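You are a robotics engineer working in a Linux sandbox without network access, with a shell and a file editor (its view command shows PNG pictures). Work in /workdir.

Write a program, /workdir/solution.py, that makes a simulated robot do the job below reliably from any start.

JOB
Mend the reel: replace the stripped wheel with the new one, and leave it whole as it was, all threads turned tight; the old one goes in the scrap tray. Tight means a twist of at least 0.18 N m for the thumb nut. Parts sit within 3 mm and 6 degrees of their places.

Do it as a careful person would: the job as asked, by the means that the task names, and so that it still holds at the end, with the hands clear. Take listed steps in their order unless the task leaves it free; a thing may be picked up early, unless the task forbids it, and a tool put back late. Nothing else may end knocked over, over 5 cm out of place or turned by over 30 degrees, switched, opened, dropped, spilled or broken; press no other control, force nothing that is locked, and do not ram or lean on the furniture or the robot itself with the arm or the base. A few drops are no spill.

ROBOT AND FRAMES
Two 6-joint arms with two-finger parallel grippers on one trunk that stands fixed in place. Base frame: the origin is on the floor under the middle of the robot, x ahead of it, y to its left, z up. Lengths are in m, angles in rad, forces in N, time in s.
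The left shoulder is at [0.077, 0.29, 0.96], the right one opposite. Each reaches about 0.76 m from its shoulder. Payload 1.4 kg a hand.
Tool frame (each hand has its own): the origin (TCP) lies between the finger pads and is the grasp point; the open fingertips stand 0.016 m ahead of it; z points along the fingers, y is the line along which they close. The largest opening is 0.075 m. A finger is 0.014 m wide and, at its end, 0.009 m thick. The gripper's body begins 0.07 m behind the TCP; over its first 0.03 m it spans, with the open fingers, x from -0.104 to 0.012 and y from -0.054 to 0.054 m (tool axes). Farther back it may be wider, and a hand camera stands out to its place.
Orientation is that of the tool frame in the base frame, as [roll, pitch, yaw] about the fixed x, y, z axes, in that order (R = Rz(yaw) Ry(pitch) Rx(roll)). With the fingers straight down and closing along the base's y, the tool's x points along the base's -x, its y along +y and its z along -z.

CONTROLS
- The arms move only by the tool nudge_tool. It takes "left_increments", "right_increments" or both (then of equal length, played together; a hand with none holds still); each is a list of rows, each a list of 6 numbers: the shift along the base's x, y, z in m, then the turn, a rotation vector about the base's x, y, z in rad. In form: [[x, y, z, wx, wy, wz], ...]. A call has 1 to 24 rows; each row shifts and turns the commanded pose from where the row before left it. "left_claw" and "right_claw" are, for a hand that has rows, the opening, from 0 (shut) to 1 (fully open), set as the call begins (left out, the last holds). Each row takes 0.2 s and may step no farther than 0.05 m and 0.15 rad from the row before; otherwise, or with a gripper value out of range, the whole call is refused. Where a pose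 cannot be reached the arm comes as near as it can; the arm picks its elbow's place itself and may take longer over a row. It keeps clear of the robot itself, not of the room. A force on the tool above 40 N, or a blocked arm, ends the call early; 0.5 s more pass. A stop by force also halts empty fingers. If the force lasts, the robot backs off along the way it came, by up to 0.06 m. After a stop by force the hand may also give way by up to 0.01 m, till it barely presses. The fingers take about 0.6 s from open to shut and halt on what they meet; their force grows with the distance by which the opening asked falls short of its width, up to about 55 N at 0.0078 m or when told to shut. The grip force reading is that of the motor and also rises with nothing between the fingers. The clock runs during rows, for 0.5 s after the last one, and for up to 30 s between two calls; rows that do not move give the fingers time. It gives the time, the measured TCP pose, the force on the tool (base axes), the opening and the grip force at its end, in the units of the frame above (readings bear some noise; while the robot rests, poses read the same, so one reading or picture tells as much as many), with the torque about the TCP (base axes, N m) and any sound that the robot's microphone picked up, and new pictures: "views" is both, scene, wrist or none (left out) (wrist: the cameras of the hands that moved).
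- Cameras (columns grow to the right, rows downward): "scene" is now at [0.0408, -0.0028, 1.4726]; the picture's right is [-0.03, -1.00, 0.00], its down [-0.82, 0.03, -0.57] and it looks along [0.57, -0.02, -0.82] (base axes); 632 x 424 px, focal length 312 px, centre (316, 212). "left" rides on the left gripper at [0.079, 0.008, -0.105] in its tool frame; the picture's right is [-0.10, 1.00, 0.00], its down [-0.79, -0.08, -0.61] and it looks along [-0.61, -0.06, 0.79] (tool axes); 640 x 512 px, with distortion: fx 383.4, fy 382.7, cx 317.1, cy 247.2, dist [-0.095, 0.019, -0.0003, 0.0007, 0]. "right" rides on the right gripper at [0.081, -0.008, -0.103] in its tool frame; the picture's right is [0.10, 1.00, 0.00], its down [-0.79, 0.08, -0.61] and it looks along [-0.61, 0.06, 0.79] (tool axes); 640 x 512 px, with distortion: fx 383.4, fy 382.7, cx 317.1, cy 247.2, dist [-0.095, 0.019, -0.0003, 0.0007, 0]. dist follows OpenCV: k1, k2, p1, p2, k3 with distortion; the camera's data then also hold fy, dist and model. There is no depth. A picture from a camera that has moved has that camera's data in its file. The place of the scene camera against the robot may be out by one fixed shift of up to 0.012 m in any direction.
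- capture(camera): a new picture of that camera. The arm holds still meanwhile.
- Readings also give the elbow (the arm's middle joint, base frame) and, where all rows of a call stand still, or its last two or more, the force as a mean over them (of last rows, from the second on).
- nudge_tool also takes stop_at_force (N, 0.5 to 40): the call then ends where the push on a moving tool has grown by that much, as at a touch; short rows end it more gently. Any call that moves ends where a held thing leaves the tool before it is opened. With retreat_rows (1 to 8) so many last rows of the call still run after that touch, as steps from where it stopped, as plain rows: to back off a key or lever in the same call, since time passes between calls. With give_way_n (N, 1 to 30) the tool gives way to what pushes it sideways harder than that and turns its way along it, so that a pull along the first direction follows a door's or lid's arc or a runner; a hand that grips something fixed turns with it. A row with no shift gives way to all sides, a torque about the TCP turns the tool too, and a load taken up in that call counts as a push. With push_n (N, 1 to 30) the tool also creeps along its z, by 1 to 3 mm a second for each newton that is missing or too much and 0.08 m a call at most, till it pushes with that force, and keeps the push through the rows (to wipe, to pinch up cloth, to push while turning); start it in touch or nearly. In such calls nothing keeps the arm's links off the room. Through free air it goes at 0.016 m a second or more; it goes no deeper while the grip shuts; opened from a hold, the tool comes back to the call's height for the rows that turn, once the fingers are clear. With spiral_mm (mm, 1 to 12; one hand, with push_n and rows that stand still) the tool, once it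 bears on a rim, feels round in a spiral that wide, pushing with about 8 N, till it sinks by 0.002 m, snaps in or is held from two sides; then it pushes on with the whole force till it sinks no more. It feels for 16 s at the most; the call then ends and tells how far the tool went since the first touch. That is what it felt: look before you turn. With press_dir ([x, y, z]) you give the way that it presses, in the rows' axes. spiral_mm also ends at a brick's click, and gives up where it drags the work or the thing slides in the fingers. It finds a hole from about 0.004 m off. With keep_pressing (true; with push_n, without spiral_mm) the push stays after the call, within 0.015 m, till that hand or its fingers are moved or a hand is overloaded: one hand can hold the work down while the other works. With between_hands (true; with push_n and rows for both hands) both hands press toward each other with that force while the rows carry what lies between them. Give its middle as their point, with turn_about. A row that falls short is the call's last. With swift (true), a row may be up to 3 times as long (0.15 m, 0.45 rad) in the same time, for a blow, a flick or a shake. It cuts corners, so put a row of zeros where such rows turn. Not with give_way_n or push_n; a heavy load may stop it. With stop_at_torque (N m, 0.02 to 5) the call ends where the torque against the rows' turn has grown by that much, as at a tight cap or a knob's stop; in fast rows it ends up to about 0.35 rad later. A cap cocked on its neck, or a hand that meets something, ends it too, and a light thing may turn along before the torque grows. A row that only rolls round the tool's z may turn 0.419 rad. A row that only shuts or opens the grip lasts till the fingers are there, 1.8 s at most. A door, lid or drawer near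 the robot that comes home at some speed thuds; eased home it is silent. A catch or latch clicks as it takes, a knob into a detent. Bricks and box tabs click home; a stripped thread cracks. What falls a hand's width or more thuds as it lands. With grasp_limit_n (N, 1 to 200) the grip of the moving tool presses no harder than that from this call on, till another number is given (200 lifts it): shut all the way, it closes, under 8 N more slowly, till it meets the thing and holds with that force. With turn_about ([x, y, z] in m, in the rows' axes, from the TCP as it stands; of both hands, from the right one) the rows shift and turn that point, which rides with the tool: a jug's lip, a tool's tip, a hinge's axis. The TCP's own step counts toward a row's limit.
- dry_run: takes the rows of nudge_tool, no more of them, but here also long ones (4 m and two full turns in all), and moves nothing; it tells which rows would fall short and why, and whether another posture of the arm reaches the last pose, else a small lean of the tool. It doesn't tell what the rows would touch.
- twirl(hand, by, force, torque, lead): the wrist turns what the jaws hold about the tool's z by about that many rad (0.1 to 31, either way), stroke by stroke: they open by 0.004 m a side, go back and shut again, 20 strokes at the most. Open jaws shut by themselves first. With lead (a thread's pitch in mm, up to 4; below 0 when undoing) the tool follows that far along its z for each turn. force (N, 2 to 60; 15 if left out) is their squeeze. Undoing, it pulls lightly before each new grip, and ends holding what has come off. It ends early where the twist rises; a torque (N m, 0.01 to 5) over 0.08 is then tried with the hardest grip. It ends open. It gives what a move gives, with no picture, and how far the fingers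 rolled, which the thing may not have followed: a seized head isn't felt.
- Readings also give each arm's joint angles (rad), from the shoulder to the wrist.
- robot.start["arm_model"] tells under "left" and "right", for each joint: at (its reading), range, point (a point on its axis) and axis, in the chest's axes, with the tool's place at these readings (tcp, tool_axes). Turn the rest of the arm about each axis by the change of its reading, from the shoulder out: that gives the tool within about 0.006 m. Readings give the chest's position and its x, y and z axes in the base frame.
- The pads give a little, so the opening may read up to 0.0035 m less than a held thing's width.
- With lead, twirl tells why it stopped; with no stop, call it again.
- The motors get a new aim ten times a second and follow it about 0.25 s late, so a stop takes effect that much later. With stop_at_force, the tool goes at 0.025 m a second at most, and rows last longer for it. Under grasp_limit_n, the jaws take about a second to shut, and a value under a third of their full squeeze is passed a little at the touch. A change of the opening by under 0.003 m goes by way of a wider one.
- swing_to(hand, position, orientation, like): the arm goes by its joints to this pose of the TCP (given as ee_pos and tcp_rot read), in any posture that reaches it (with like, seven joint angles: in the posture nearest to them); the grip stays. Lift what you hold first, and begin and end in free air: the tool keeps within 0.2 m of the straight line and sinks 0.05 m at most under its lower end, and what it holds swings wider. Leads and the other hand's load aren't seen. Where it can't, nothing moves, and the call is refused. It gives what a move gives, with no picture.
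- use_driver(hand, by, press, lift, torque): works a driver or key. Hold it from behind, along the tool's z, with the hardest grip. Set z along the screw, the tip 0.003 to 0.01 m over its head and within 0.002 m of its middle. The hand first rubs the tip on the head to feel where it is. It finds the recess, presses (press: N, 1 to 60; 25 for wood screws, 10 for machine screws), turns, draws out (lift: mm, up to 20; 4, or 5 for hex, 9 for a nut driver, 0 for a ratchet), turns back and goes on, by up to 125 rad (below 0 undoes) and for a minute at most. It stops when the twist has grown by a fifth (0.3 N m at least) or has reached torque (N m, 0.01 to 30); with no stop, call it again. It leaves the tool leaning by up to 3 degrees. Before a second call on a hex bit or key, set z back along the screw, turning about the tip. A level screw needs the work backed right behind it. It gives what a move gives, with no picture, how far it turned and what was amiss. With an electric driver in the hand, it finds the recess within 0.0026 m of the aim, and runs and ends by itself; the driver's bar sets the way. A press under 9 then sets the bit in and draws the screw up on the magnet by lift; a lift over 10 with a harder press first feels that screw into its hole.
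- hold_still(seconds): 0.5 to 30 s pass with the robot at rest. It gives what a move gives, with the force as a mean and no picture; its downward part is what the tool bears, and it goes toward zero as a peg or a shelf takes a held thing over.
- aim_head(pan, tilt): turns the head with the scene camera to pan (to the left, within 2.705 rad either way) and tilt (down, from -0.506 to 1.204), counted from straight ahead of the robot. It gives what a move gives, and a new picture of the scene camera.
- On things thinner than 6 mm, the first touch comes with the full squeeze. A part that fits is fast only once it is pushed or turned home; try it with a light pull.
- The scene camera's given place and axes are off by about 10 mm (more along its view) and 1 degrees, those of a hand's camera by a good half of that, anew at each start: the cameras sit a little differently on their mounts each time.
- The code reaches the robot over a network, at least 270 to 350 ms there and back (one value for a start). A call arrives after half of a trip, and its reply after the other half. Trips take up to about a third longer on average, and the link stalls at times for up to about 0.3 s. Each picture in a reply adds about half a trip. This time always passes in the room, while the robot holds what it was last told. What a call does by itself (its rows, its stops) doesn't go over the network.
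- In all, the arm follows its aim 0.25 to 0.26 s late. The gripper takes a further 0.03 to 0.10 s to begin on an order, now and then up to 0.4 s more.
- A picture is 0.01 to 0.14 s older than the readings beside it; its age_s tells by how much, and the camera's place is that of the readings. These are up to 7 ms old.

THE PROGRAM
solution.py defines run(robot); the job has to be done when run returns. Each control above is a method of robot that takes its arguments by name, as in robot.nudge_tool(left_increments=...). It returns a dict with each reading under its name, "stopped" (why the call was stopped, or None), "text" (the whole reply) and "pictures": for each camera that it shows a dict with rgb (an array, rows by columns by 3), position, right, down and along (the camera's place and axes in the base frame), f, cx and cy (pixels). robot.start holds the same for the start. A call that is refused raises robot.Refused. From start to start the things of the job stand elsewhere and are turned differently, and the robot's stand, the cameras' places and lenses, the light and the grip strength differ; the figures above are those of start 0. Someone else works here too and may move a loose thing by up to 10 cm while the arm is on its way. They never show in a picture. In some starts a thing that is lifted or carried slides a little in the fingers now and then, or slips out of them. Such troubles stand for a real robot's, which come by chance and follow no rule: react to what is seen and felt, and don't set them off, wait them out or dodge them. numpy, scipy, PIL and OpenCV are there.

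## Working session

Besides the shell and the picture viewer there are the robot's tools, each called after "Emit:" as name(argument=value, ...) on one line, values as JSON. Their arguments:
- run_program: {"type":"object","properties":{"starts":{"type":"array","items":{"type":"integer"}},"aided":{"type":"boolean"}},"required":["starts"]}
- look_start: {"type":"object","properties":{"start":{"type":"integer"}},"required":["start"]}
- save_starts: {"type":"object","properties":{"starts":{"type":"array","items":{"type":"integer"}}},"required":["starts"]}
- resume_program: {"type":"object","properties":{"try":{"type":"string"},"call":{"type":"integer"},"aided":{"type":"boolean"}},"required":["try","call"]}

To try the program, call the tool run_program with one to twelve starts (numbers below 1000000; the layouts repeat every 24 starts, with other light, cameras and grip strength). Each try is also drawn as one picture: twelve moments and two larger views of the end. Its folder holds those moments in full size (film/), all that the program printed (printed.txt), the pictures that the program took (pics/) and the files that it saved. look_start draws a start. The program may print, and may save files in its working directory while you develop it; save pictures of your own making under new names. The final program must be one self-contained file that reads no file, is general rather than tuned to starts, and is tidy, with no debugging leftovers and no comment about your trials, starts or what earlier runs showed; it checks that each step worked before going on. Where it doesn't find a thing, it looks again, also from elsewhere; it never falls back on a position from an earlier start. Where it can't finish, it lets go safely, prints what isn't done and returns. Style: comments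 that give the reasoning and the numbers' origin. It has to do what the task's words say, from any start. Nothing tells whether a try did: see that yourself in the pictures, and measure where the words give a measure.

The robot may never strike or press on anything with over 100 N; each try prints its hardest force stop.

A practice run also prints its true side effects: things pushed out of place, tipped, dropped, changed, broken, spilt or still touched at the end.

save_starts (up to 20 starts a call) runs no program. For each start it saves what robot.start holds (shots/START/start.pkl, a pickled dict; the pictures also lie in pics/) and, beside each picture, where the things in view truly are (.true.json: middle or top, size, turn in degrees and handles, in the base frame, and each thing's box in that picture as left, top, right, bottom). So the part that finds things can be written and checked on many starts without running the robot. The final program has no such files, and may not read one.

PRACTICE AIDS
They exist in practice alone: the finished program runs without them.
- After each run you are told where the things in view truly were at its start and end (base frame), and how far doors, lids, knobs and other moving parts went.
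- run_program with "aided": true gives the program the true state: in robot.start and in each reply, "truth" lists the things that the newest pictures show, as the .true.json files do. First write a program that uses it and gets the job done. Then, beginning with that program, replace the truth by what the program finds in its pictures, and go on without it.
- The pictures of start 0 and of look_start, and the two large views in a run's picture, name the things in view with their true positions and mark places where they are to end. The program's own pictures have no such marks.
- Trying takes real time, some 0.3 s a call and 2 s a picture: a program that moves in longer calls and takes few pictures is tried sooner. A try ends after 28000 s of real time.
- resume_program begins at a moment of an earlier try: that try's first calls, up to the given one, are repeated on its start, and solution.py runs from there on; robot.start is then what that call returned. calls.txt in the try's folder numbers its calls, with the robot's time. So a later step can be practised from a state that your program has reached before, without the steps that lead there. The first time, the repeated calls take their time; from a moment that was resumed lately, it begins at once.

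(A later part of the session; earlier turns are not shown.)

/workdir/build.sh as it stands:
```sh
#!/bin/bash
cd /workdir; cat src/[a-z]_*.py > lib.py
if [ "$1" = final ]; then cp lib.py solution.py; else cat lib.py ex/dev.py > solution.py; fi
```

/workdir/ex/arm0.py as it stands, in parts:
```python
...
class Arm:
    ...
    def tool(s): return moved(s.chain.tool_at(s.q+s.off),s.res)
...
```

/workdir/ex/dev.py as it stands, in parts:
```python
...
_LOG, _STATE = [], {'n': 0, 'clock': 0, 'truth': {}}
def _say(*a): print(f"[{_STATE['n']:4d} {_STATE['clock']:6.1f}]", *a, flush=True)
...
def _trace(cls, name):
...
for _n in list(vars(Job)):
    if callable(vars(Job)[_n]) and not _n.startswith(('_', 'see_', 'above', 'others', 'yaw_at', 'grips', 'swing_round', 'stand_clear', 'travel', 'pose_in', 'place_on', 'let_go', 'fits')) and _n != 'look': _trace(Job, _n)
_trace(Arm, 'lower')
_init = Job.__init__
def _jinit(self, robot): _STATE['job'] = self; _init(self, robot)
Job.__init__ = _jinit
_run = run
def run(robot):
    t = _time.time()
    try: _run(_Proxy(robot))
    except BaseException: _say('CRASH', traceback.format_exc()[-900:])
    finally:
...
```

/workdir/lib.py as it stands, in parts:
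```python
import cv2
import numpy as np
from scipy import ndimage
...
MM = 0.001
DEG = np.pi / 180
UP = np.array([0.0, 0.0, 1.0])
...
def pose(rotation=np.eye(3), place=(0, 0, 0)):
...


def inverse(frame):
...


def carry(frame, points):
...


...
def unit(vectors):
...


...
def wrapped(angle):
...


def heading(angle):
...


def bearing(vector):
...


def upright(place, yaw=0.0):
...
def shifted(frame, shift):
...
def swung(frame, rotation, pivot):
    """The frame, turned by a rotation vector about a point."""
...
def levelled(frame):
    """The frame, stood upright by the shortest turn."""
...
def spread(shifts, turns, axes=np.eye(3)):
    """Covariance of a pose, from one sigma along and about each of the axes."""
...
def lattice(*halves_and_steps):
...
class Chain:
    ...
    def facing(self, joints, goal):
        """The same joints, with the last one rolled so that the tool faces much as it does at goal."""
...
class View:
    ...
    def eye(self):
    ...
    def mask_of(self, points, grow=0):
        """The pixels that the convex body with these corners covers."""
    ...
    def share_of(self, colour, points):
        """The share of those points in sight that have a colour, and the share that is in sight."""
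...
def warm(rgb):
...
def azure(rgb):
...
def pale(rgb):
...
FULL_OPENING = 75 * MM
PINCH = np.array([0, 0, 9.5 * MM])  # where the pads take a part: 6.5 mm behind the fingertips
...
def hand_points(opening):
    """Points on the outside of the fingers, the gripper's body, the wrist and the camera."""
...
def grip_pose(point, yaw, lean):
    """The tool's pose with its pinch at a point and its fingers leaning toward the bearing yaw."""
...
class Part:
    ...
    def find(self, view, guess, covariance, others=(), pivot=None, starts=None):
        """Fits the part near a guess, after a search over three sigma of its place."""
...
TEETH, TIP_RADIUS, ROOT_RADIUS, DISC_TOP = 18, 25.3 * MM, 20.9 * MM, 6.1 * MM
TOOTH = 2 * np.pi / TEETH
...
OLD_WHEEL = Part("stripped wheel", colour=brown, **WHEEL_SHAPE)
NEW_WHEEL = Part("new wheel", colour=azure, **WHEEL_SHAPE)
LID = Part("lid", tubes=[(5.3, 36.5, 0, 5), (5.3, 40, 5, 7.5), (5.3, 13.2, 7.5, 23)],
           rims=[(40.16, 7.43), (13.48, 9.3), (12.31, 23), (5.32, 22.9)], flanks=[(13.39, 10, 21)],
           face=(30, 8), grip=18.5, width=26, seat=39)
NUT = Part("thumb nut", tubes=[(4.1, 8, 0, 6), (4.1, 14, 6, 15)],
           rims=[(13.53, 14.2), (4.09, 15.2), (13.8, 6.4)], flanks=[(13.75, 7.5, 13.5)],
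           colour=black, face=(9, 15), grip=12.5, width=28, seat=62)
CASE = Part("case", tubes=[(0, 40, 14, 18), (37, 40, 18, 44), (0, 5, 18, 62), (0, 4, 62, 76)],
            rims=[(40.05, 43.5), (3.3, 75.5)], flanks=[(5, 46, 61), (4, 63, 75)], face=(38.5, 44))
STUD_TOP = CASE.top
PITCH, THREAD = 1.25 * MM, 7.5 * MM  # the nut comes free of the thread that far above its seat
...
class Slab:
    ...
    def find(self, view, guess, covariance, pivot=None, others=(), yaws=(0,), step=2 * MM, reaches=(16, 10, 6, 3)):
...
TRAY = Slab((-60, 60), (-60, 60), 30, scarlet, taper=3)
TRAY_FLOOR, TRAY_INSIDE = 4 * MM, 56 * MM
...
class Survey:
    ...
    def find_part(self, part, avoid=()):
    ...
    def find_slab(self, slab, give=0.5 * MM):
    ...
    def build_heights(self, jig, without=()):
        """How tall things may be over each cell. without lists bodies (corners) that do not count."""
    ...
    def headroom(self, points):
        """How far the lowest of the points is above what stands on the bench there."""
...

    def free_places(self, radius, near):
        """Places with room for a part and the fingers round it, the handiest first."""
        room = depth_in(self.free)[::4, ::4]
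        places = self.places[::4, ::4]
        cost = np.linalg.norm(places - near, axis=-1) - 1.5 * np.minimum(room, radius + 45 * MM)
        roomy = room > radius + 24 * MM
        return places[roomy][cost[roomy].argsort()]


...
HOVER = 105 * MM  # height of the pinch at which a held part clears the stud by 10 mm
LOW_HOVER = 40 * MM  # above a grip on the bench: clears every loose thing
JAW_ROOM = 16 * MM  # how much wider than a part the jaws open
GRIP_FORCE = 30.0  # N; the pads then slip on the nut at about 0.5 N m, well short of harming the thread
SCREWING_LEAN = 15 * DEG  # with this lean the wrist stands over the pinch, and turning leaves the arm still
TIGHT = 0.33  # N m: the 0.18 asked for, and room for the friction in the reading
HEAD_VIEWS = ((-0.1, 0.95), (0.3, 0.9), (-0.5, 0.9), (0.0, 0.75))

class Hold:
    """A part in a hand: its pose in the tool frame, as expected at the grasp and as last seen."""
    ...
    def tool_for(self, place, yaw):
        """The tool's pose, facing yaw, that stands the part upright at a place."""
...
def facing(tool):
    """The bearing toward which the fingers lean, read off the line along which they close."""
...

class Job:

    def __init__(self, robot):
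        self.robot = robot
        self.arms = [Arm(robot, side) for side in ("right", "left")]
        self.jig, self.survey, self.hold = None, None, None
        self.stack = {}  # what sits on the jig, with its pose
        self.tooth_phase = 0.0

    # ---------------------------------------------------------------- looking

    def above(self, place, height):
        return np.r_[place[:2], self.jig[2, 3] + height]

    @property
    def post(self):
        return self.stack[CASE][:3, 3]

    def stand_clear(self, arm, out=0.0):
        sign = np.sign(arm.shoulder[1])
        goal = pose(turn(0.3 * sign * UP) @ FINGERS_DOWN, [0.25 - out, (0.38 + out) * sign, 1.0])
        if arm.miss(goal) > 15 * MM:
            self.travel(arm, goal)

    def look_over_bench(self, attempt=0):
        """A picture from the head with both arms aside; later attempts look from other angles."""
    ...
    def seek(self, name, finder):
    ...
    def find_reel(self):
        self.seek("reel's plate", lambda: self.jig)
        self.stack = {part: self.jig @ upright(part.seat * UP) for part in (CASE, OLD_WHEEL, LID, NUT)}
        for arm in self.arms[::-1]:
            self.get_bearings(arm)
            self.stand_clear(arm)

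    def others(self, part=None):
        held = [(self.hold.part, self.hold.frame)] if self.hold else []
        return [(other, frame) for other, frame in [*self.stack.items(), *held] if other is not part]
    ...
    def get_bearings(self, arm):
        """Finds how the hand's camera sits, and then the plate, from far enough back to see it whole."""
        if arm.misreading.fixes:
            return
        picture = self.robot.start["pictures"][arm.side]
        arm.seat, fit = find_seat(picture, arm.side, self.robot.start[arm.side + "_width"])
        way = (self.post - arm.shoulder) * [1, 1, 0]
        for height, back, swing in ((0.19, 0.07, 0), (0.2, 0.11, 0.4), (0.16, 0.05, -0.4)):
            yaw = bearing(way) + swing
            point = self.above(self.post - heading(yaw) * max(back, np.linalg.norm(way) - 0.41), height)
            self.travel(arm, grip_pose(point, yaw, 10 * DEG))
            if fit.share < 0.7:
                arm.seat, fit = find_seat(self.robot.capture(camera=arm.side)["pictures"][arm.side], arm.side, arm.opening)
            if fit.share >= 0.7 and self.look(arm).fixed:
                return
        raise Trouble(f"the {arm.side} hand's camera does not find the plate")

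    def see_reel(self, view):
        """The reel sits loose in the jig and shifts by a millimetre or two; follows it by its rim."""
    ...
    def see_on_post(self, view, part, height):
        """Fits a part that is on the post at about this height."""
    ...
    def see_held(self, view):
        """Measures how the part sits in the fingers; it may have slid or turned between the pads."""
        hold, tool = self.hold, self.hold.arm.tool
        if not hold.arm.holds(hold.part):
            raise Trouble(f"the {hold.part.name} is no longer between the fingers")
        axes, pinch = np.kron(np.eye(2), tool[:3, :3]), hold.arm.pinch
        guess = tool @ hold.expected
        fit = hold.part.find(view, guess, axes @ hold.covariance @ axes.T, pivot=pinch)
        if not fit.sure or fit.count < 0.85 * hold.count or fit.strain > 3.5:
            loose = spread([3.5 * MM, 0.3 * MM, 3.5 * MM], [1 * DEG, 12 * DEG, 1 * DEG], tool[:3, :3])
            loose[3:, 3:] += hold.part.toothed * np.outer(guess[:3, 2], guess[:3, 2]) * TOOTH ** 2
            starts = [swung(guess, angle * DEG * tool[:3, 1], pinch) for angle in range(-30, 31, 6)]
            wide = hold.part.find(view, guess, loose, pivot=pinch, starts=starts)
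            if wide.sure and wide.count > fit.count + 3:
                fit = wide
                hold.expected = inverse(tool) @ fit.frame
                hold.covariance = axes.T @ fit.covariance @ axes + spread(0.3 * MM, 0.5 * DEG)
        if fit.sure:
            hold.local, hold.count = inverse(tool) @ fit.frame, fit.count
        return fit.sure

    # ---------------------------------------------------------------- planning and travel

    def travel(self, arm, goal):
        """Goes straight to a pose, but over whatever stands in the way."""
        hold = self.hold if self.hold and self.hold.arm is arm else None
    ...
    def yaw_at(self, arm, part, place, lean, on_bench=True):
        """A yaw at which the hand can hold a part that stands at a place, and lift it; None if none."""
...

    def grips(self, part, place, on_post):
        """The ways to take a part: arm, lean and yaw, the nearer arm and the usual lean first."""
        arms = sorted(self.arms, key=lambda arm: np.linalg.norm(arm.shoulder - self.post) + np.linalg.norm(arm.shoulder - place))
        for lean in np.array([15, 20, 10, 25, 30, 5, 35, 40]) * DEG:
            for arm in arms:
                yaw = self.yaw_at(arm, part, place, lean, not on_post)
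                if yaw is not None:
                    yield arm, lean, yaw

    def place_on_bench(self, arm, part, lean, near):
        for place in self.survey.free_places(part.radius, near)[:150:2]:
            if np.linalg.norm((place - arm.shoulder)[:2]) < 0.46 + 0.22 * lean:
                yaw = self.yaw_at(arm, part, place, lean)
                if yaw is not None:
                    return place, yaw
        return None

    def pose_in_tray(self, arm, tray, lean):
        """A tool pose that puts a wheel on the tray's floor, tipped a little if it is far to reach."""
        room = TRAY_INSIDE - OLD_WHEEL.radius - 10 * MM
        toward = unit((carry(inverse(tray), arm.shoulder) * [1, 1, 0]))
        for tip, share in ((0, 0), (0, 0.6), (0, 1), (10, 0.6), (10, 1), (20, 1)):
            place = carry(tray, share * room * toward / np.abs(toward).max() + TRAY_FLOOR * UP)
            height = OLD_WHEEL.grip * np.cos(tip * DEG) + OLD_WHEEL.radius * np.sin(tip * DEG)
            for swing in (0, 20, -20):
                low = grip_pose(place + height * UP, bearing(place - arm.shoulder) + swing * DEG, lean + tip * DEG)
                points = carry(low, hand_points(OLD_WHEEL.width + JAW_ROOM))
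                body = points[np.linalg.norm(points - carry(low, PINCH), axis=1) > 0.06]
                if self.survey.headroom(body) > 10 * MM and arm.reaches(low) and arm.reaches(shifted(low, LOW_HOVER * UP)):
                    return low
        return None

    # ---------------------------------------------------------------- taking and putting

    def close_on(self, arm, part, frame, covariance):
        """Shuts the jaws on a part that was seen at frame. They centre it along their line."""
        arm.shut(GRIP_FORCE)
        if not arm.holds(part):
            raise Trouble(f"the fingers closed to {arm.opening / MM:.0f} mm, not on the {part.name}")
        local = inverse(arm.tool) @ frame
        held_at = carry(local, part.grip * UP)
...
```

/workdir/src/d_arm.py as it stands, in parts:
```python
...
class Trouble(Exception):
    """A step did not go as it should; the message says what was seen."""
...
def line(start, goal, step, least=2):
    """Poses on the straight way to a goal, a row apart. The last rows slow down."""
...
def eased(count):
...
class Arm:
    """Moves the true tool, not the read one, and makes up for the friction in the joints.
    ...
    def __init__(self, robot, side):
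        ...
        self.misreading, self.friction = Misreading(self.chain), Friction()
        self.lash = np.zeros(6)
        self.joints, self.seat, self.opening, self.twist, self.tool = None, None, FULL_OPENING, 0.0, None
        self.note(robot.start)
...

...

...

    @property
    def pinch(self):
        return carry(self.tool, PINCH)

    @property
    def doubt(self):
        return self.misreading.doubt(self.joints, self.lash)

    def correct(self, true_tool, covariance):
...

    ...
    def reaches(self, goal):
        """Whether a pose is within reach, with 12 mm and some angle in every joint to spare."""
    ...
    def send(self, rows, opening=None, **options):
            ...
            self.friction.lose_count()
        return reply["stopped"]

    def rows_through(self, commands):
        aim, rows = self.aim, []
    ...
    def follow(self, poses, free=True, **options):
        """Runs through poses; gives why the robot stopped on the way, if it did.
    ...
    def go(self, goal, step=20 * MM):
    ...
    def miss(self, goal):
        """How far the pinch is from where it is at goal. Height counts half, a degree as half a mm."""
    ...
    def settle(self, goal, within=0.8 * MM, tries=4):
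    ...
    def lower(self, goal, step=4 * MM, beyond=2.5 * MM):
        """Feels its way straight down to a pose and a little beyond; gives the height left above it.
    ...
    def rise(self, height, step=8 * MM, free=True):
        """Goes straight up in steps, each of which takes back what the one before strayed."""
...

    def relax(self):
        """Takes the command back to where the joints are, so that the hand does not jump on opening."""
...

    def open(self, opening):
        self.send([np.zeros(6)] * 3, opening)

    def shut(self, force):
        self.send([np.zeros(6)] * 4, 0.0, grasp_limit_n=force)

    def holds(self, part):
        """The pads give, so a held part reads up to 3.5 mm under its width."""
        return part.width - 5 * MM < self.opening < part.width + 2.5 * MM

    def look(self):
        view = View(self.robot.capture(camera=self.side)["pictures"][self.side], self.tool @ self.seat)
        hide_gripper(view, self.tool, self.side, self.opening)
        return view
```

```bash
cd /workdir && python - <<'E'
p='src/f_job.py'; s=open(p).read()
head=s[:s.index('class Job:')]
head=head.replace('''TIGHT = 0.33  # N m: the 0.18 asked for, and room for the friction in the reading
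''','''TIGHT = 0.3  # N m above the reading in free turning: the 0.18 asked for, and room for the reading's noise
''')
head=head.replace('''    @property
    def frame(self):
        return self.arm.tool @ self.local
''','''    @property
    def frame(self):
        return self.arm.tool @ self.local

    @property
    def lean(self):
        return np.arctan2(self.local[0, 2], -self.local[2, 2])
''')
looking=s[s.index('    # ---------------------------------------------------------------- looking'):s.index('    # ---------------------------------------------------------------- planning and travel')]
looking=looking.replace('''        for arm in self.arms[::-1]:
            self.get_bearings(arm)
            self.stand_clear(arm)
''','''        for arm in self.arms[::-1]:
            if not self.get_bearings(arm):
                print(f"The {arm.side} hand's camera does not find the plate; going on without that hand.")
                self.hands.remove(arm)
            self.stand_clear(arm)
''').replace('''        if arm.misreading.fixes:
            return
''','').replace('''            if fit.share >= 0.7 and self.look(arm).fixed:
                return
        raise Trouble(f"the {arm.side} hand's camera does not find the plate")
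''','''            if fit.share >= 0.7 and self.look(arm).fixed:
                return True
        return False
''').replace('''    def stand_clear(self''','''    def height_of(self, frame):
        return frame[2, 3] - self.jig[2, 3]

    def nearest_hands(self, *places):
        return sorted(self.hands, key=lambda arm: sum(np.linalg.norm(arm.shoulder - place) for place in places))

    def stand_clear(self''').replace('''        hold, tool = self.hold, self.hold.arm.tool
        if not hold.arm.holds(hold.part):
            raise Trouble(f"the {hold.part.name} is no longer between the fingers")
''','''        hold, tool = self.hold, self.hold.arm.tool
''')
plan=s[s.index('    # ---------------------------------------------------------------- planning and travel'):s.index('    def grips(self')]
body='''class Job:

    def __init__(self, robot):
        self.robot = robot
        self.arms = [Arm(robot, side) for side in ("right", "left")]
        self.hands = list(self.arms)  # those that know where they are
        self.jig, self.survey, self.tray, self.hold = None, None, None, None
        self.stack = {}  # what sits on the jig, with its pose
        self.astray = None  # a part that is not where it was put
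        self.tooth_phase, self.scrapped, self.tight = None, False, False

'''+looking+plan+'''    def grips(self, part, place, on_post):
        """The ways to take a part: arm, lean and yaw, the nearer arm and the usual lean first."""
        for lean in np.array([15, 20, 10, 25, 30, 5, 35, 40]) * DEG:
            for arm in self.nearest_hands(self.post, place):
                yaw = self.yaw_at(arm, part, place, lean, not on_post)
                if yaw is not None:
                    yield arm, lean, yaw

    def places_on_bench(self, arm, part, lean, near):
        """Free places, each with a yaw, at which the hand can put a part down."""
        places = self.survey.free_places(part.radius, near)
        for place in places[np.linalg.norm((places - arm.shoulder)[:, :2], axis=1) < 0.46 + 0.22 * lean][:120:3]:
            yaw = self.yaw_at(arm, part, place, lean)
            if yaw is not None:
                yield place, yaw

    def pose_in_tray(self, arm, lean):
        """A tool pose that puts a wheel on the tray's floor, tipped a little if it is far to reach."""
        room = TRAY_INSIDE - OLD_WHEEL.radius - 10 * MM
        toward = unit((carry(inverse(self.tray), arm.shoulder) * [1, 1, 0]))
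        for tip, share in ((0, 0), (0, 0.6), (0, 1), (10, 0.6), (10, 1), (20, 1)):
            place = carry(self.tray, share * room * toward / np.abs(toward).max() + TRAY_FLOOR * UP)
            height = OLD_WHEEL.grip * np.cos(tip * DEG) + OLD_WHEEL.radius * np.sin(tip * DEG)
            for swing in (0, 20, -20):
                low = grip_pose(place + height * UP, bearing(place - arm.shoulder) + swing * DEG, lean + tip * DEG)
                points = carry(low, hand_points(OLD_WHEEL.width + JAW_ROOM))
                body = points[np.linalg.norm(points - carry(low, PINCH), axis=1) > 0.06]
                if self.survey.headroom(body) > 10 * MM and arm.reaches(low) and arm.reaches(shifted(low, LOW_HOVER * UP)):
                    return low
        return None

    def errand(self, arm, part, lean):
        """The way to put a part, held with this lean, where it is wanted next; None if out of reach."""
        if part is OLD_WHEEL:
            put, where = self.set_in_tray, self.pose_in_tray(arm, lean)
        elif self.scrapped:
            put, where = self.set_on_post, self.yaw_at(arm, part, self.above(self.post, part.seat), lean, False)
        else:
            put, where = self.set_on_bench, next(self.places_on_bench(arm, part, lean, self.post), None)
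        return None if where is None else partial(put, where)

    def route(self, part, place, on_post):
        """A grip and an errand for a part; if no one grip serves, it goes by way of a place on the bench."""
        for arm, lean, yaw in self.grips(part, place, on_post):
            errand = self.errand(arm, part, lean)
            if errand:
                return arm, lean, yaw, errand
        goal = self.tray[:3, 3] if part is OLD_WHEEL else self.post
        for arm, lean, yaw in self.grips(part, place, on_post):
            for spot in islice(self.places_on_bench(arm, part, lean, (goal + [0.35, 0, goal[2]]) / 2), 4):
                if any(self.errand(other, part, slant) for other, slant, _ in self.grips(part, spot[0], False)):
                    return arm, lean, yaw, partial(self.set_on_bench, spot)
        raise Trouble(f"no hand can bring the {part.name} to its place")

    # ---------------------------------------------------------------- taking and putting

    def close_on(self, arm, part, fit, force=GRIP_FORCE):
        """Shuts the jaws on a part that was seen as fit tells. They centre it along their line."""
        if not arm.grasp(part, force):
            raise Trouble(f"the fingers closed to {arm.opening / MM:.0f} mm, not on the {part.name}")
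        local = inverse(arm.tool) @ fit.frame
        held_at = carry(local, part.grip * UP)
        local = swung(local, [np.arcsin(local[1, 2]) * np.sign(local[2, 2]), 0, 0], held_at)
        axes = np.kron(np.eye(2), arm.tool[:3, :3])
        self.hold = Hold(arm, part, shifted(local, [0, -held_at[1], 0]),
                         axes.T @ fit.covariance @ axes + spread(0.5 * MM, [0.7 * DEG, 1 * DEG, 1 * DEG]))

    def let_go(self, room=JAW_ROOM):
        self.hold.arm.release(self.hold.part.width + room)
        self.hold = None

    def come_over_post(self, arm, yaw, lean, opening):
        self.travel(arm, grip_pose(self.above(self.post, HOVER), yaw, lean))
        if abs(arm.opening - opening) > 3 * MM:
            arm.open(opening)
        for back in (0, 25 * MM):
            if back:
                arm.go(shifted(arm.tool, back * (UP - heading(yaw))))
            view = self.look(arm)
            if view.fixed and self.see_reel(view):
                return view
        raise Trouble("the reel is not to be seen in its jig")

    def follow_on_post(self, view, part, height):
        """Notes where on the post a part is now; one that is not there has gone astray."""
        fit = self.see_on_post(view, part, height)
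        if not fit.sure:
            self.stack.pop(part, None)
            self.astray = part
            raise Trouble(f"the {part.name} is not to be seen on the post")
        self.stack[part] = fit.frame
        return fit

    def take_from_post(self, arm, part, yaw, lean):
        view = self.come_over_post(arm, yaw, lean, part.width + JAW_ROOM)
        point = carry(self.follow_on_post(view, part, self.height_of(self.stack[part])).frame, part.grip * UP)
        arm.settle(grip_pose(self.above(point, HOVER), yaw, lean), 2.5 * MM)
        arm.go(grip_pose(point + 6 * MM * UP, yaw, lean), 10 * MM)
        view = self.look(arm)
        self.see_reel(view)
        fit = self.follow_on_post(view, part, self.height_of(self.stack[part]))
        if part is OLD_WHEEL and self.tooth_phase is None:
            self.tooth_phase = bearing(fit.frame[:3, 0])
        arm.settle(grip_pose(carry(fit.frame, part.grip * UP), yaw, lean))
        self.close_on(arm, part, fit)
        self.stack.pop(part)
        self.draw_off(arm)

    def draw_off(self, arm):
        arm.rise(self.jig[2, 3] + HOVER - arm.pinch[2], 9 * MM)
        view = self.look(arm)
        self.see_held(view)
        self.see_reel(view)

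    def take_from_bench(self, arm, part, place, yaw, lean):
        frame, doubt = upright(place), spread([8 * MM, 8 * MM, 3 * MM], [1 * DEG, 1 * DEG, TOOTH if part.toothed else 1e-3])
        self.travel(arm, grip_pose(place + (part.grip + LOW_HOVER) * UP, yaw, lean))
        arm.open(FULL_OPENING if part is not NUT else 55 * MM)
        for above in (20 * MM, 6 * MM, 0):
            view = self.look(arm)
            fit = part.find(view, pose(frame[:3, :3], self.above(frame[:3, 3], 0)), doubt, self.others())
            if not fit.sure:
                raise Trouble(f"the {part.name} is not where it was")
            frame, doubt[:2, :2] = fit.frame, np.eye(2) * (3 * MM) ** 2
            goal = grip_pose(carry(frame, part.grip * UP), yaw, lean)
            if above == 6 * MM:
                arm.open(part.width + JAW_ROOM)
            if above:
                arm.go(shifted(goal, above * UP), 8 * MM)
        arm.settle(goal, 1 * MM)
        self.close_on(arm, part, fit)
        arm.rise(12 * MM, 12 * MM)
        self.see_held(self.look(arm))
        arm.rise(LOW_HOVER - 12 * MM, LOW_HOVER)

    def set_on_bench(self, spot):
        hold, (place, yaw) = self.hold, spot
        arm, part = hold.arm, hold.part
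        self.travel(arm, hold.tool_for(place + LOW_HOVER * UP, yaw))
        self.survey.occupy(place, part.radius)
        view = self.look(arm)
        self.see_held(view)
        view.hidden |= view.mask_of(carry(hold.frame, part.hull), 4)
        patch = place + lattice((1, 0.2), (1, 0.2), (0, 1)) * 0.75 * (part.radius + 8 * MM)
        if view.share_of(lambda rgb: azure(rgb) | warm(rgb) | pale(rgb), patch)[0] > 0.15:
            raise Trouble(f"the place meant for the {part.name} is no longer free")
        arm.go(hold.tool_for(place + 6 * MM * UP, yaw), 10 * MM)
        if arm.lower(hold.tool_for(place, yaw), beyond=10 * MM) > 8 * MM:
            raise Trouble(f"the {part.name} does not come down on the bench")
        self.let_go()
        arm.rise(LOW_HOVER, LOW_HOVER / 2)

    def set_in_tray(self, goal):
        hold, arm = self.hold, self.hold.arm
        self.travel(arm, shifted(goal, LOW_HOVER * UP))
        view = self.look(arm)
        self.see_held(view)
        view.hidden |= view.mask_of(carry(hold.frame, OLD_WHEEL.hull), 3)
        fit = TRAY.find(view, self.tray, spread([10 * MM, 10 * MM, 2 * MM], [1 * DEG, 1 * DEG, 5 * DEG]))
        if fit.share < 0.6 or fit.count < 15:
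            raise Trouble("the tray is not where it was")
        goal = shifted(goal, fit.frame[:3, 3] - self.tray[:3, 3])
        arm.settle(shifted(goal, LOW_HOVER * UP), 4 * MM)
        arm.go(shifted(goal, 6 * MM * UP), 10 * MM)
        if arm.lower(goal, beyond=10 * MM) > 12 * MM:
            raise Trouble("the stripped wheel does not come down in the tray")
        self.let_go(10 * MM)
        self.scrapped = True
        arm.rise(LOW_HOVER, LOW_HOVER / 2)

    def line_up(self, yaw, within):
        """Brings the held part's bore just over the stud, seeing both in one picture."""
        hold, arm = self.hold, self.hold.arm
        for looks in range(6):
            view = self.look(arm)
            seen = self.see_held(view) & self.see_reel(view)
            aim = hold.tool_for(self.above(self.post, STUD_TOP + 3 * MM), yaw)
            off = np.linalg.norm((hold.frame[:3, 3] - self.post)[:2])
            if looks and seen and off < 1.3 * within and arm.miss(aim) < 1.5 * MM:
                return
            if off > 3 * MM:
                arm.go(shifted(aim, 4 * MM * UP))
            arm.settle(aim, within)

    def set_on_post(self, yaw):
        """Feels the held part down the post; where it is held up, lifts it and lines it up anew."""
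        hold = self.hold
        arm, part = hold.arm, hold.part
        seat = part.seat + (THREAD if part is NUT else 0)
        self.travel(arm, hold.tool_for(self.above(self.post, HOVER - part.grip), yaw))
        if part.toothed:  # with its teeth where the old one's were, it passes the pawl
            yaw += wrapped(TEETH * (self.tooth_phase - bearing(hold.frame[:3, 0]))) / TEETH
        for _ in range(5):
            self.line_up(yaw, 0.5 * MM if part is NUT else 0.8 * MM)
            left = arm.lower(hold.tool_for(self.above(self.post, seat), yaw), 4 * MM if part is NUT else 8 * MM)
            if left < 2 * MM:
                self.stack[part] = pose(levelled(hold.frame)[:3, :3], self.above(self.post, seat))
                return self.leave_post()
            print(f"The {part.name} is held up {left / MM:.0f} mm above its seat; lining it up again.")
            arm.rise(self.jig[2, 3] + STUD_TOP + 5 * MM - hold.frame[2, 3])
        raise Trouble(f"the {part.name} does not go onto the post")

    def leave_post(self):
        """Lets go of a part on the post, and sees from above how it sits."""
        arm, part = self.hold.arm, self.hold.part
        self.let_go()
        arm.rise(self.jig[2, 3] + HOVER - arm.pinch[2], 25 * MM)
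        view = self.look(arm)
        self.see_reel(view)
        self.follow_on_post(view, part, self.height_of(self.stack[part]))

    # ---------------------------------------------------------------- the thread

    @property
    def nut_rise(self):
        return self.height_of(self.stack[NUT]) - NUT.seat

    def plan_strokes(self):
        """The arm that can turn farthest over the post, the yaw in the middle of its stroke, and half of it."""
        for half in np.array([88, 80, 65, 50, 35]) * DEG:
            for arm in self.nearest_hands(self.post):
                middle = bearing(self.post - arm.shoulder)
                poses = [grip_pose(self.above(self.post, height), middle + share * half, SCREWING_LEAN)
                         for height in (NUT.seat + NUT.grip, HOVER) for share in (-1, -0.5, 0, 0.5, 1)]
                if all(self.survey.headroom(carry(frame, hand_points(FULL_OPENING))) > 10 * MM and
                       arm.reaches(frame) for frame in poses):
                    return arm, middle, half
        raise Trouble("neither hand can turn over the post")

    def begin_strokes(self):
        """Brings the open hand down round the nut."""
        arm, middle, half = self.plan_strokes()
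        for other in self.arms:
            if other is not arm:
                self.stand_clear(other)
        view = self.come_over_post(arm, middle, SCREWING_LEAN, NUT.width + JAW_ROOM)
        self.follow_on_post(view, NUT, NUT.seat + THREAD / 2)
        arm.settle(grip_pose(self.above(self.post, HOVER), middle, SCREWING_LEAN), 2.5 * MM)
        arm.go(grip_pose(self.above(self.post, NUT.seat + self.nut_rise + NUT.grip + 2 * MM), middle, SCREWING_LEAN),
               10 * MM)
        self.look(arm)
        return arm, middle, half

    def swing_round_nut(self, arm, middle, yaw, height, climb=0.0, **options):
        """Turns the hand about the post to a yaw, by way of middle, its pinch climbing from height."""
        start = middle + wrapped(facing(arm.tool) - middle)
        return arm.follow([grip_pose(self.above(self.post, height + share * climb), start + share * (yaw - start),
                                     SCREWING_LEAN) for share in eased(int(abs(yaw - start) / 0.146) + 1)], **options)

    def grip_nut(self, arm, middle, yaw, force):
        self.swing_round_nut(arm, middle, yaw, NUT.seat + self.nut_rise + NUT.grip + 0.5 * MM)
        view = self.look(arm)
        self.see_reel(view)
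        fit = self.follow_on_post(view, NUT, NUT.seat + self.nut_rise)
        arm.settle(grip_pose(self.above(self.post, NUT.seat + self.nut_rise + NUT.grip), yaw, SCREWING_LEAN), 1.5 * MM)
        self.close_on(arm, NUT, fit, force)

    def turn_nut(self, middle, yaw, press=1 * MM, **options):
        """One stroke along the thread, leaning on the nut lightly; gives the angle turned, and any stop."""
        arm = self.hold.arm
        start = middle + wrapped(facing(arm.tool) - middle)
        stopped = self.swing_round_nut(arm, middle, yaw, arm.pinch[2] - self.jig[2, 3] - press,
                                       (yaw - start) / (2 * np.pi) * PITCH, free=False, **options)
        return middle + wrapped(facing(arm.tool) - middle) - start, stopped

    def unscrew(self):
        """Undoes the nut, and ends holding it above the stud."""
        arm, middle, half = self.begin_strokes()
        counted = self.nut_rise
        for _ in range(int(11 * np.pi / half)):
            # A nut that lags behind the strokes slips in the pads, and is gripped harder.
            self.grip_nut(arm, middle, middle - half, GRIP_FORCE if counted - self.nut_rise < 1.5 * MM else 50.0)
            climbed = self.turn_nut(middle, middle + half)[0] / (2 * np.pi) * PITCH
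            counted += climbed
            if counted > THREAD + 0.4 * MM and self.nut_rise + climbed > THREAD - 0.1 * MM:
                # Still on the thread, the nut would lift the whole reel: try 5 mm and watch the lid.
                arm.rise(5 * MM, free=False)
                lid = self.see_on_post(self.look(arm), LID, LID.seat)
                if lid.sure and self.height_of(lid.frame) < LID.seat + 1.2 * MM and \\
                        self.height_of(self.hold.frame) > NUT.seat + THREAD + 2 * MM:
                    self.stack.pop(NUT)
                    return self.draw_off(arm)
                arm.lower(shifted(arm.tool, -5 * MM * UP))
            self.let_go()
        raise Trouble("the thumb nut does not come off")

    def screw_down(self):
        """Runs the nut down its thread, and tightens it in small steps while reading the twist."""
        arm, middle, half = self.begin_strokes()
        counted, idle = self.nut_rise, []
        for _ in range(int(12 * np.pi / half)):
            lags = self.nut_rise - counted > 1.5 * MM
            self.grip_nut(arm, middle, middle + half, 45.0 if lags else GRIP_FORCE)
            angle, stopped = self.turn_nut(middle, middle - half, 3 * MM if lags else 1 * MM, stop_at_torque=0.2)
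            counted += angle / (2 * np.pi) * PITCH
            friction = np.median(idle) if idle else 0.1
            if self.nut_rise < 1.5 * MM and (stopped or arm.twist > friction + 0.1):
                while arm.twist < friction + TIGHT and wrapped(facing(arm.tool) - middle) > 4 * DEG - half:
                    self.turn_nut(middle, middle + wrapped(facing(arm.tool) - middle) - 5 * DEG, 0)
                if arm.twist >= friction + TIGHT:
                    self.leave_post()
                    self.tight = self.nut_rise < 1 * MM
                    return
            elif not stopped:
                idle.append(arm.twist)
            self.let_go()
        raise Trouble("the thumb nut does not come tight")

    # ---------------------------------------------------------------- the steps

    def move(self, part):
        """Brings a part from wherever it is to where it is wanted next."""
        if part is OLD_WHEEL:
            self.tray = self.seek("scrap tray", lambda: self.survey.find_slab(TRAY))
        if part in self.stack:
            if part is not OLD_WHEEL:
                self.look_over_bench()
            if part is NUT:
                self.unscrew()
                return self.park()
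            arm, lean, yaw, errand = self.route(part, self.stack[part][:3, 3], True)
            self.take_from_post(arm, part, yaw, lean)
        else:
            place = self.seek(part.name, lambda: self.survey.find_part(part, [(self.post, 0.06)]))
            self.survey.build_heights(self.jig, [carry(upright(place), part.hull * [1.15, 1.15, 1])])
            arm, lean, yaw, errand = self.route(part, place, False)
            self.take_from_bench(arm, part, place, yaw, lean)
        errand()

    def park(self):
        hold = self.hold
        spot = next(self.places_on_bench(hold.arm, hold.part, hold.lean, self.post), None)
        if spot is None:
            raise Trouble(f"there is no room on the bench for the {hold.part.name}")
        self.set_on_bench(spot)

    def track_down(self):
        """Looks for a part that has gone astray, first on the post."""
        part = self.astray
        arm, lean, yaw = next(self.grips(part, self.above(self.post, part.seat), True))
        view = self.come_over_post(arm, yaw, lean, FULL_OPENING)
        fits = [self.see_on_post(view, part, height) for height in np.arange(part.seat + 4 * MM, STUD_TOP, 12 * MM)]
        best = max(fits, key=lambda fit: fit.sure * fit.count)
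        if best.sure:
            self.stack[part] = best.frame
        self.astray = None

    def back_off(self):
        """After a trouble: notes a part that has left the hand, and lifts the hands out of harm's way."""
        hold = self.hold
        if hold and (hold.part in self.stack or not hold.arm.holds(hold.part)):
            self.let_go()
            self.stack.pop(hold.part, None)
            self.astray = hold.part
        for arm in self.arms:
            if not self.hold and arm.opening < 30 * MM:
                arm.release(44 * MM)
            near_post = np.linalg.norm((arm.pinch - self.post)[:2]) < 0.07
            short = self.jig[2, 3] + (HOVER if near_post else LOW_HOVER + LID.grip) - arm.pinch[2]
            if short > 5 * MM:
                arm.rise(short, 12 * MM)

    def next_step(self):
        top = max(self.stack, key=lambda part: part.seat)
        perched = self.height_of(self.stack[top]) - top.seat > (THREAD + 2 * MM if top is NUT else 1.5 * MM)
        if self.hold:
            self.park()
        elif self.astray:
            self.track_down()
        elif OLD_WHEEL in self.stack or perched:
            self.move(top)
        elif not self.scrapped:
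            self.move(OLD_WHEEL)
        elif top is not NUT:
            self.move({CASE: NEW_WHEEL, NEW_WHEEL: LID, LID: NUT}[top])
        else:
            self.screw_down()

    def mend(self):
        self.find_reel()
        troubles = 0
        while not self.tight:
            try:
                self.next_step()
            except Trouble as trouble:
                print(f"Trouble: {trouble}.")
                troubles += 1
                if troubles > 4:
                    raise
                self.back_off()
        for arm in self.arms:
            self.stand_clear(arm)


def run(robot):
    Job(robot).mend()
'''
open(p,'w').write(head+body)

p='src/a_geom.py'; s=open(p).read()
s=s.replace("import cv2\n","from functools import partial\nfrom itertools import islice\n\nimport cv2\n",1); open(p,'w').write(s)

p='src/e_bench.py'; s=open(p).read()
s=s.replace('''    def free_places(self''','''    def occupy(self, place, radius):
        self.free &= np.linalg.norm((self.places - place)[..., :2], axis=-1) > radius

    def free_places(self'''); open(p,'w').write(s)

p='src/d_arm.py'; s=open(p).read()
a=s.index('    def relax(self'); b=s.index('    def look(self')
s=s[:a]+'''    def open(self, opening):
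        self.send([np.zeros(6)] * 3, opening)

    def grasp(self, part, force):
        self.send([np.zeros(6)] * 4, 0.0, grasp_limit_n=force)
        self.part = part if self.holds(part) else None
        return self.part is part

    def release(self, opening):
        """First takes the command back to where the joints are, so that the hand does not jump."""
        self.part = None
        self.send(self.rows_through([self.joints])[:-1])
        self.open(opening)

    def holds(self, part):
        """The pads give, so a held part reads up to 3.5 mm under its width."""
        return part.width - 5 * MM < self.opening < part.width + 2.5 * MM

'''+s[b:]
s=s.replace('''        return reply["stopped"]

''','''        if self.part and not self.holds(self.part):
            part, self.part = self.part, None
            raise Trouble(f"the {part.name} has slipped out of the fingers")
        return reply["stopped"]

''')
s=s.replace("        self.lash = np.zeros(6)\n","        self.lash, self.part = np.zeros(6), None\n")
open(p,'w').write(s)

p='ex/dev.py'; s=open(p).read()
s=s.replace("'pose_in', 'place_on', 'let_go', 'fits')","'pose_in', 'place', 'let_go', 'fits', 'height_of', 'nearest', 'errand', 'follow_on', 'close_on', 'next_step')")
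s=s.replace("_trace(Arm, 'lower')","""_trace(Arm, 'lower')
_back = Job.back_off
def _jback(self):
    _say('TRUTH', {k: (np.round(np.array(t['centre'])*1000).tolist(), t['tilt']) for k, t in _STATE['truth'].items()})
    for a in self.arms:
        if a.pinch[2] < 0.93: self.robot.capture(camera=a.side)
    _say('TRUTH', {k: (np.round(np.array(t['centre'])*1000).tolist(), t['tilt']) for k, t in _STATE['truth'].items()})
    _back(self)
Job.back_off = _jback""")
open(p,'w').write(s)
E
sh build.sh && python - <<'E'
from lib import *
# sign check of Hold.lean
T=grip_pose(np.array([0.4,0,0.8]),0.3,20*DEG); h=Hold(None,None,inverse(T)@upright([0.4,0,0.79]),None); print(h.lean/DEG)
E
cat t5.py
```

```text
-20.0
from dv import *
class R: pass
for d in sorted(glob.glob('runs/014_start*')):
    st,L=pickle.load(open(d+'/log.pkl','rb')); r=L[2][3]; T=truth_of(int(d.split('start')[1]))
    T.update({t['name']:t for t in r['truth'] if 'centre' in t})
    t=time.time(); rb=R(); rb.start=st; J=Job(rb)
    J.jig=Survey(r['pictures']['scene'],0.75).find_jig(); S=J.survey=Survey(r['pictures']['scene'],J.jig[2,3]); S.build_heights(J.jig)
    J.stack={p:J.jig@upright(p.seat*UP) for p in (CASE,OLD_WHEEL,LID,NUT)}
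    tray=S.find_slab(TRAY); w=S.find_part(NEW_WHEEL); off=J.jig[:3,3]-np.r_[T['reel lid']['centre'][:2],0.74]
    print(d[-7:],'post',J.post,'tray err',(tray[:2,3]-off[:2]-T['scrap tray']['centre'][:2])*1000 if 'scrap tray' in T else '')
    try:
        a,m,h=J.plan_strokes(); print('   strokes',a.side,round(h/DEG),'nut',J.place_on_bench(a,NUT,SCREWING_LEAN,J.post),round(time.time()-t,1))
    except Trouble as e: print('   ',e)
    for a,l,y in J.grips(OLD_WHEEL,J.stack[OLD_WHEEL][:3,3],True):
        g=J.pose_in_tray(a,tray,l)
        if g is not None: print('   tray',a.side,round(l/DEG),round(np.arccos(-g[2,2])/DEG),carry(inverse(tray),carry(g,PINCH))*1000,round(time.time()-t,1)); break
    S.build_heights(J.jig,[carry(upright(w),NEW_WHEEL.hull*[1.15,1.15,1])])
    for a,l,y in J.grips(NEW_WHEEL,w,False):
        py=J.yaw_at(a,NEW_WHEEL,J.above(J.post,0.018),l,False)
        if py is not None: print('   new',a.side,round(l/DEG),round((y-bearing(w-a.shoulder))/DEG),round(time.time()-t,1)); break
```

```bash
cd /workdir && sed -i 's/return np.arctan2(self.local\[0, 2\], -self.local\[2, 2\])/return np.arctan2(-self.local[0, 2], -self.local[2, 2])/' src/f_job.py && sh build.sh && python -m pyflakes lib.py 2>&1 | head; python -c "import solution"
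```

```text
python3.13: No module named pyflakes
```

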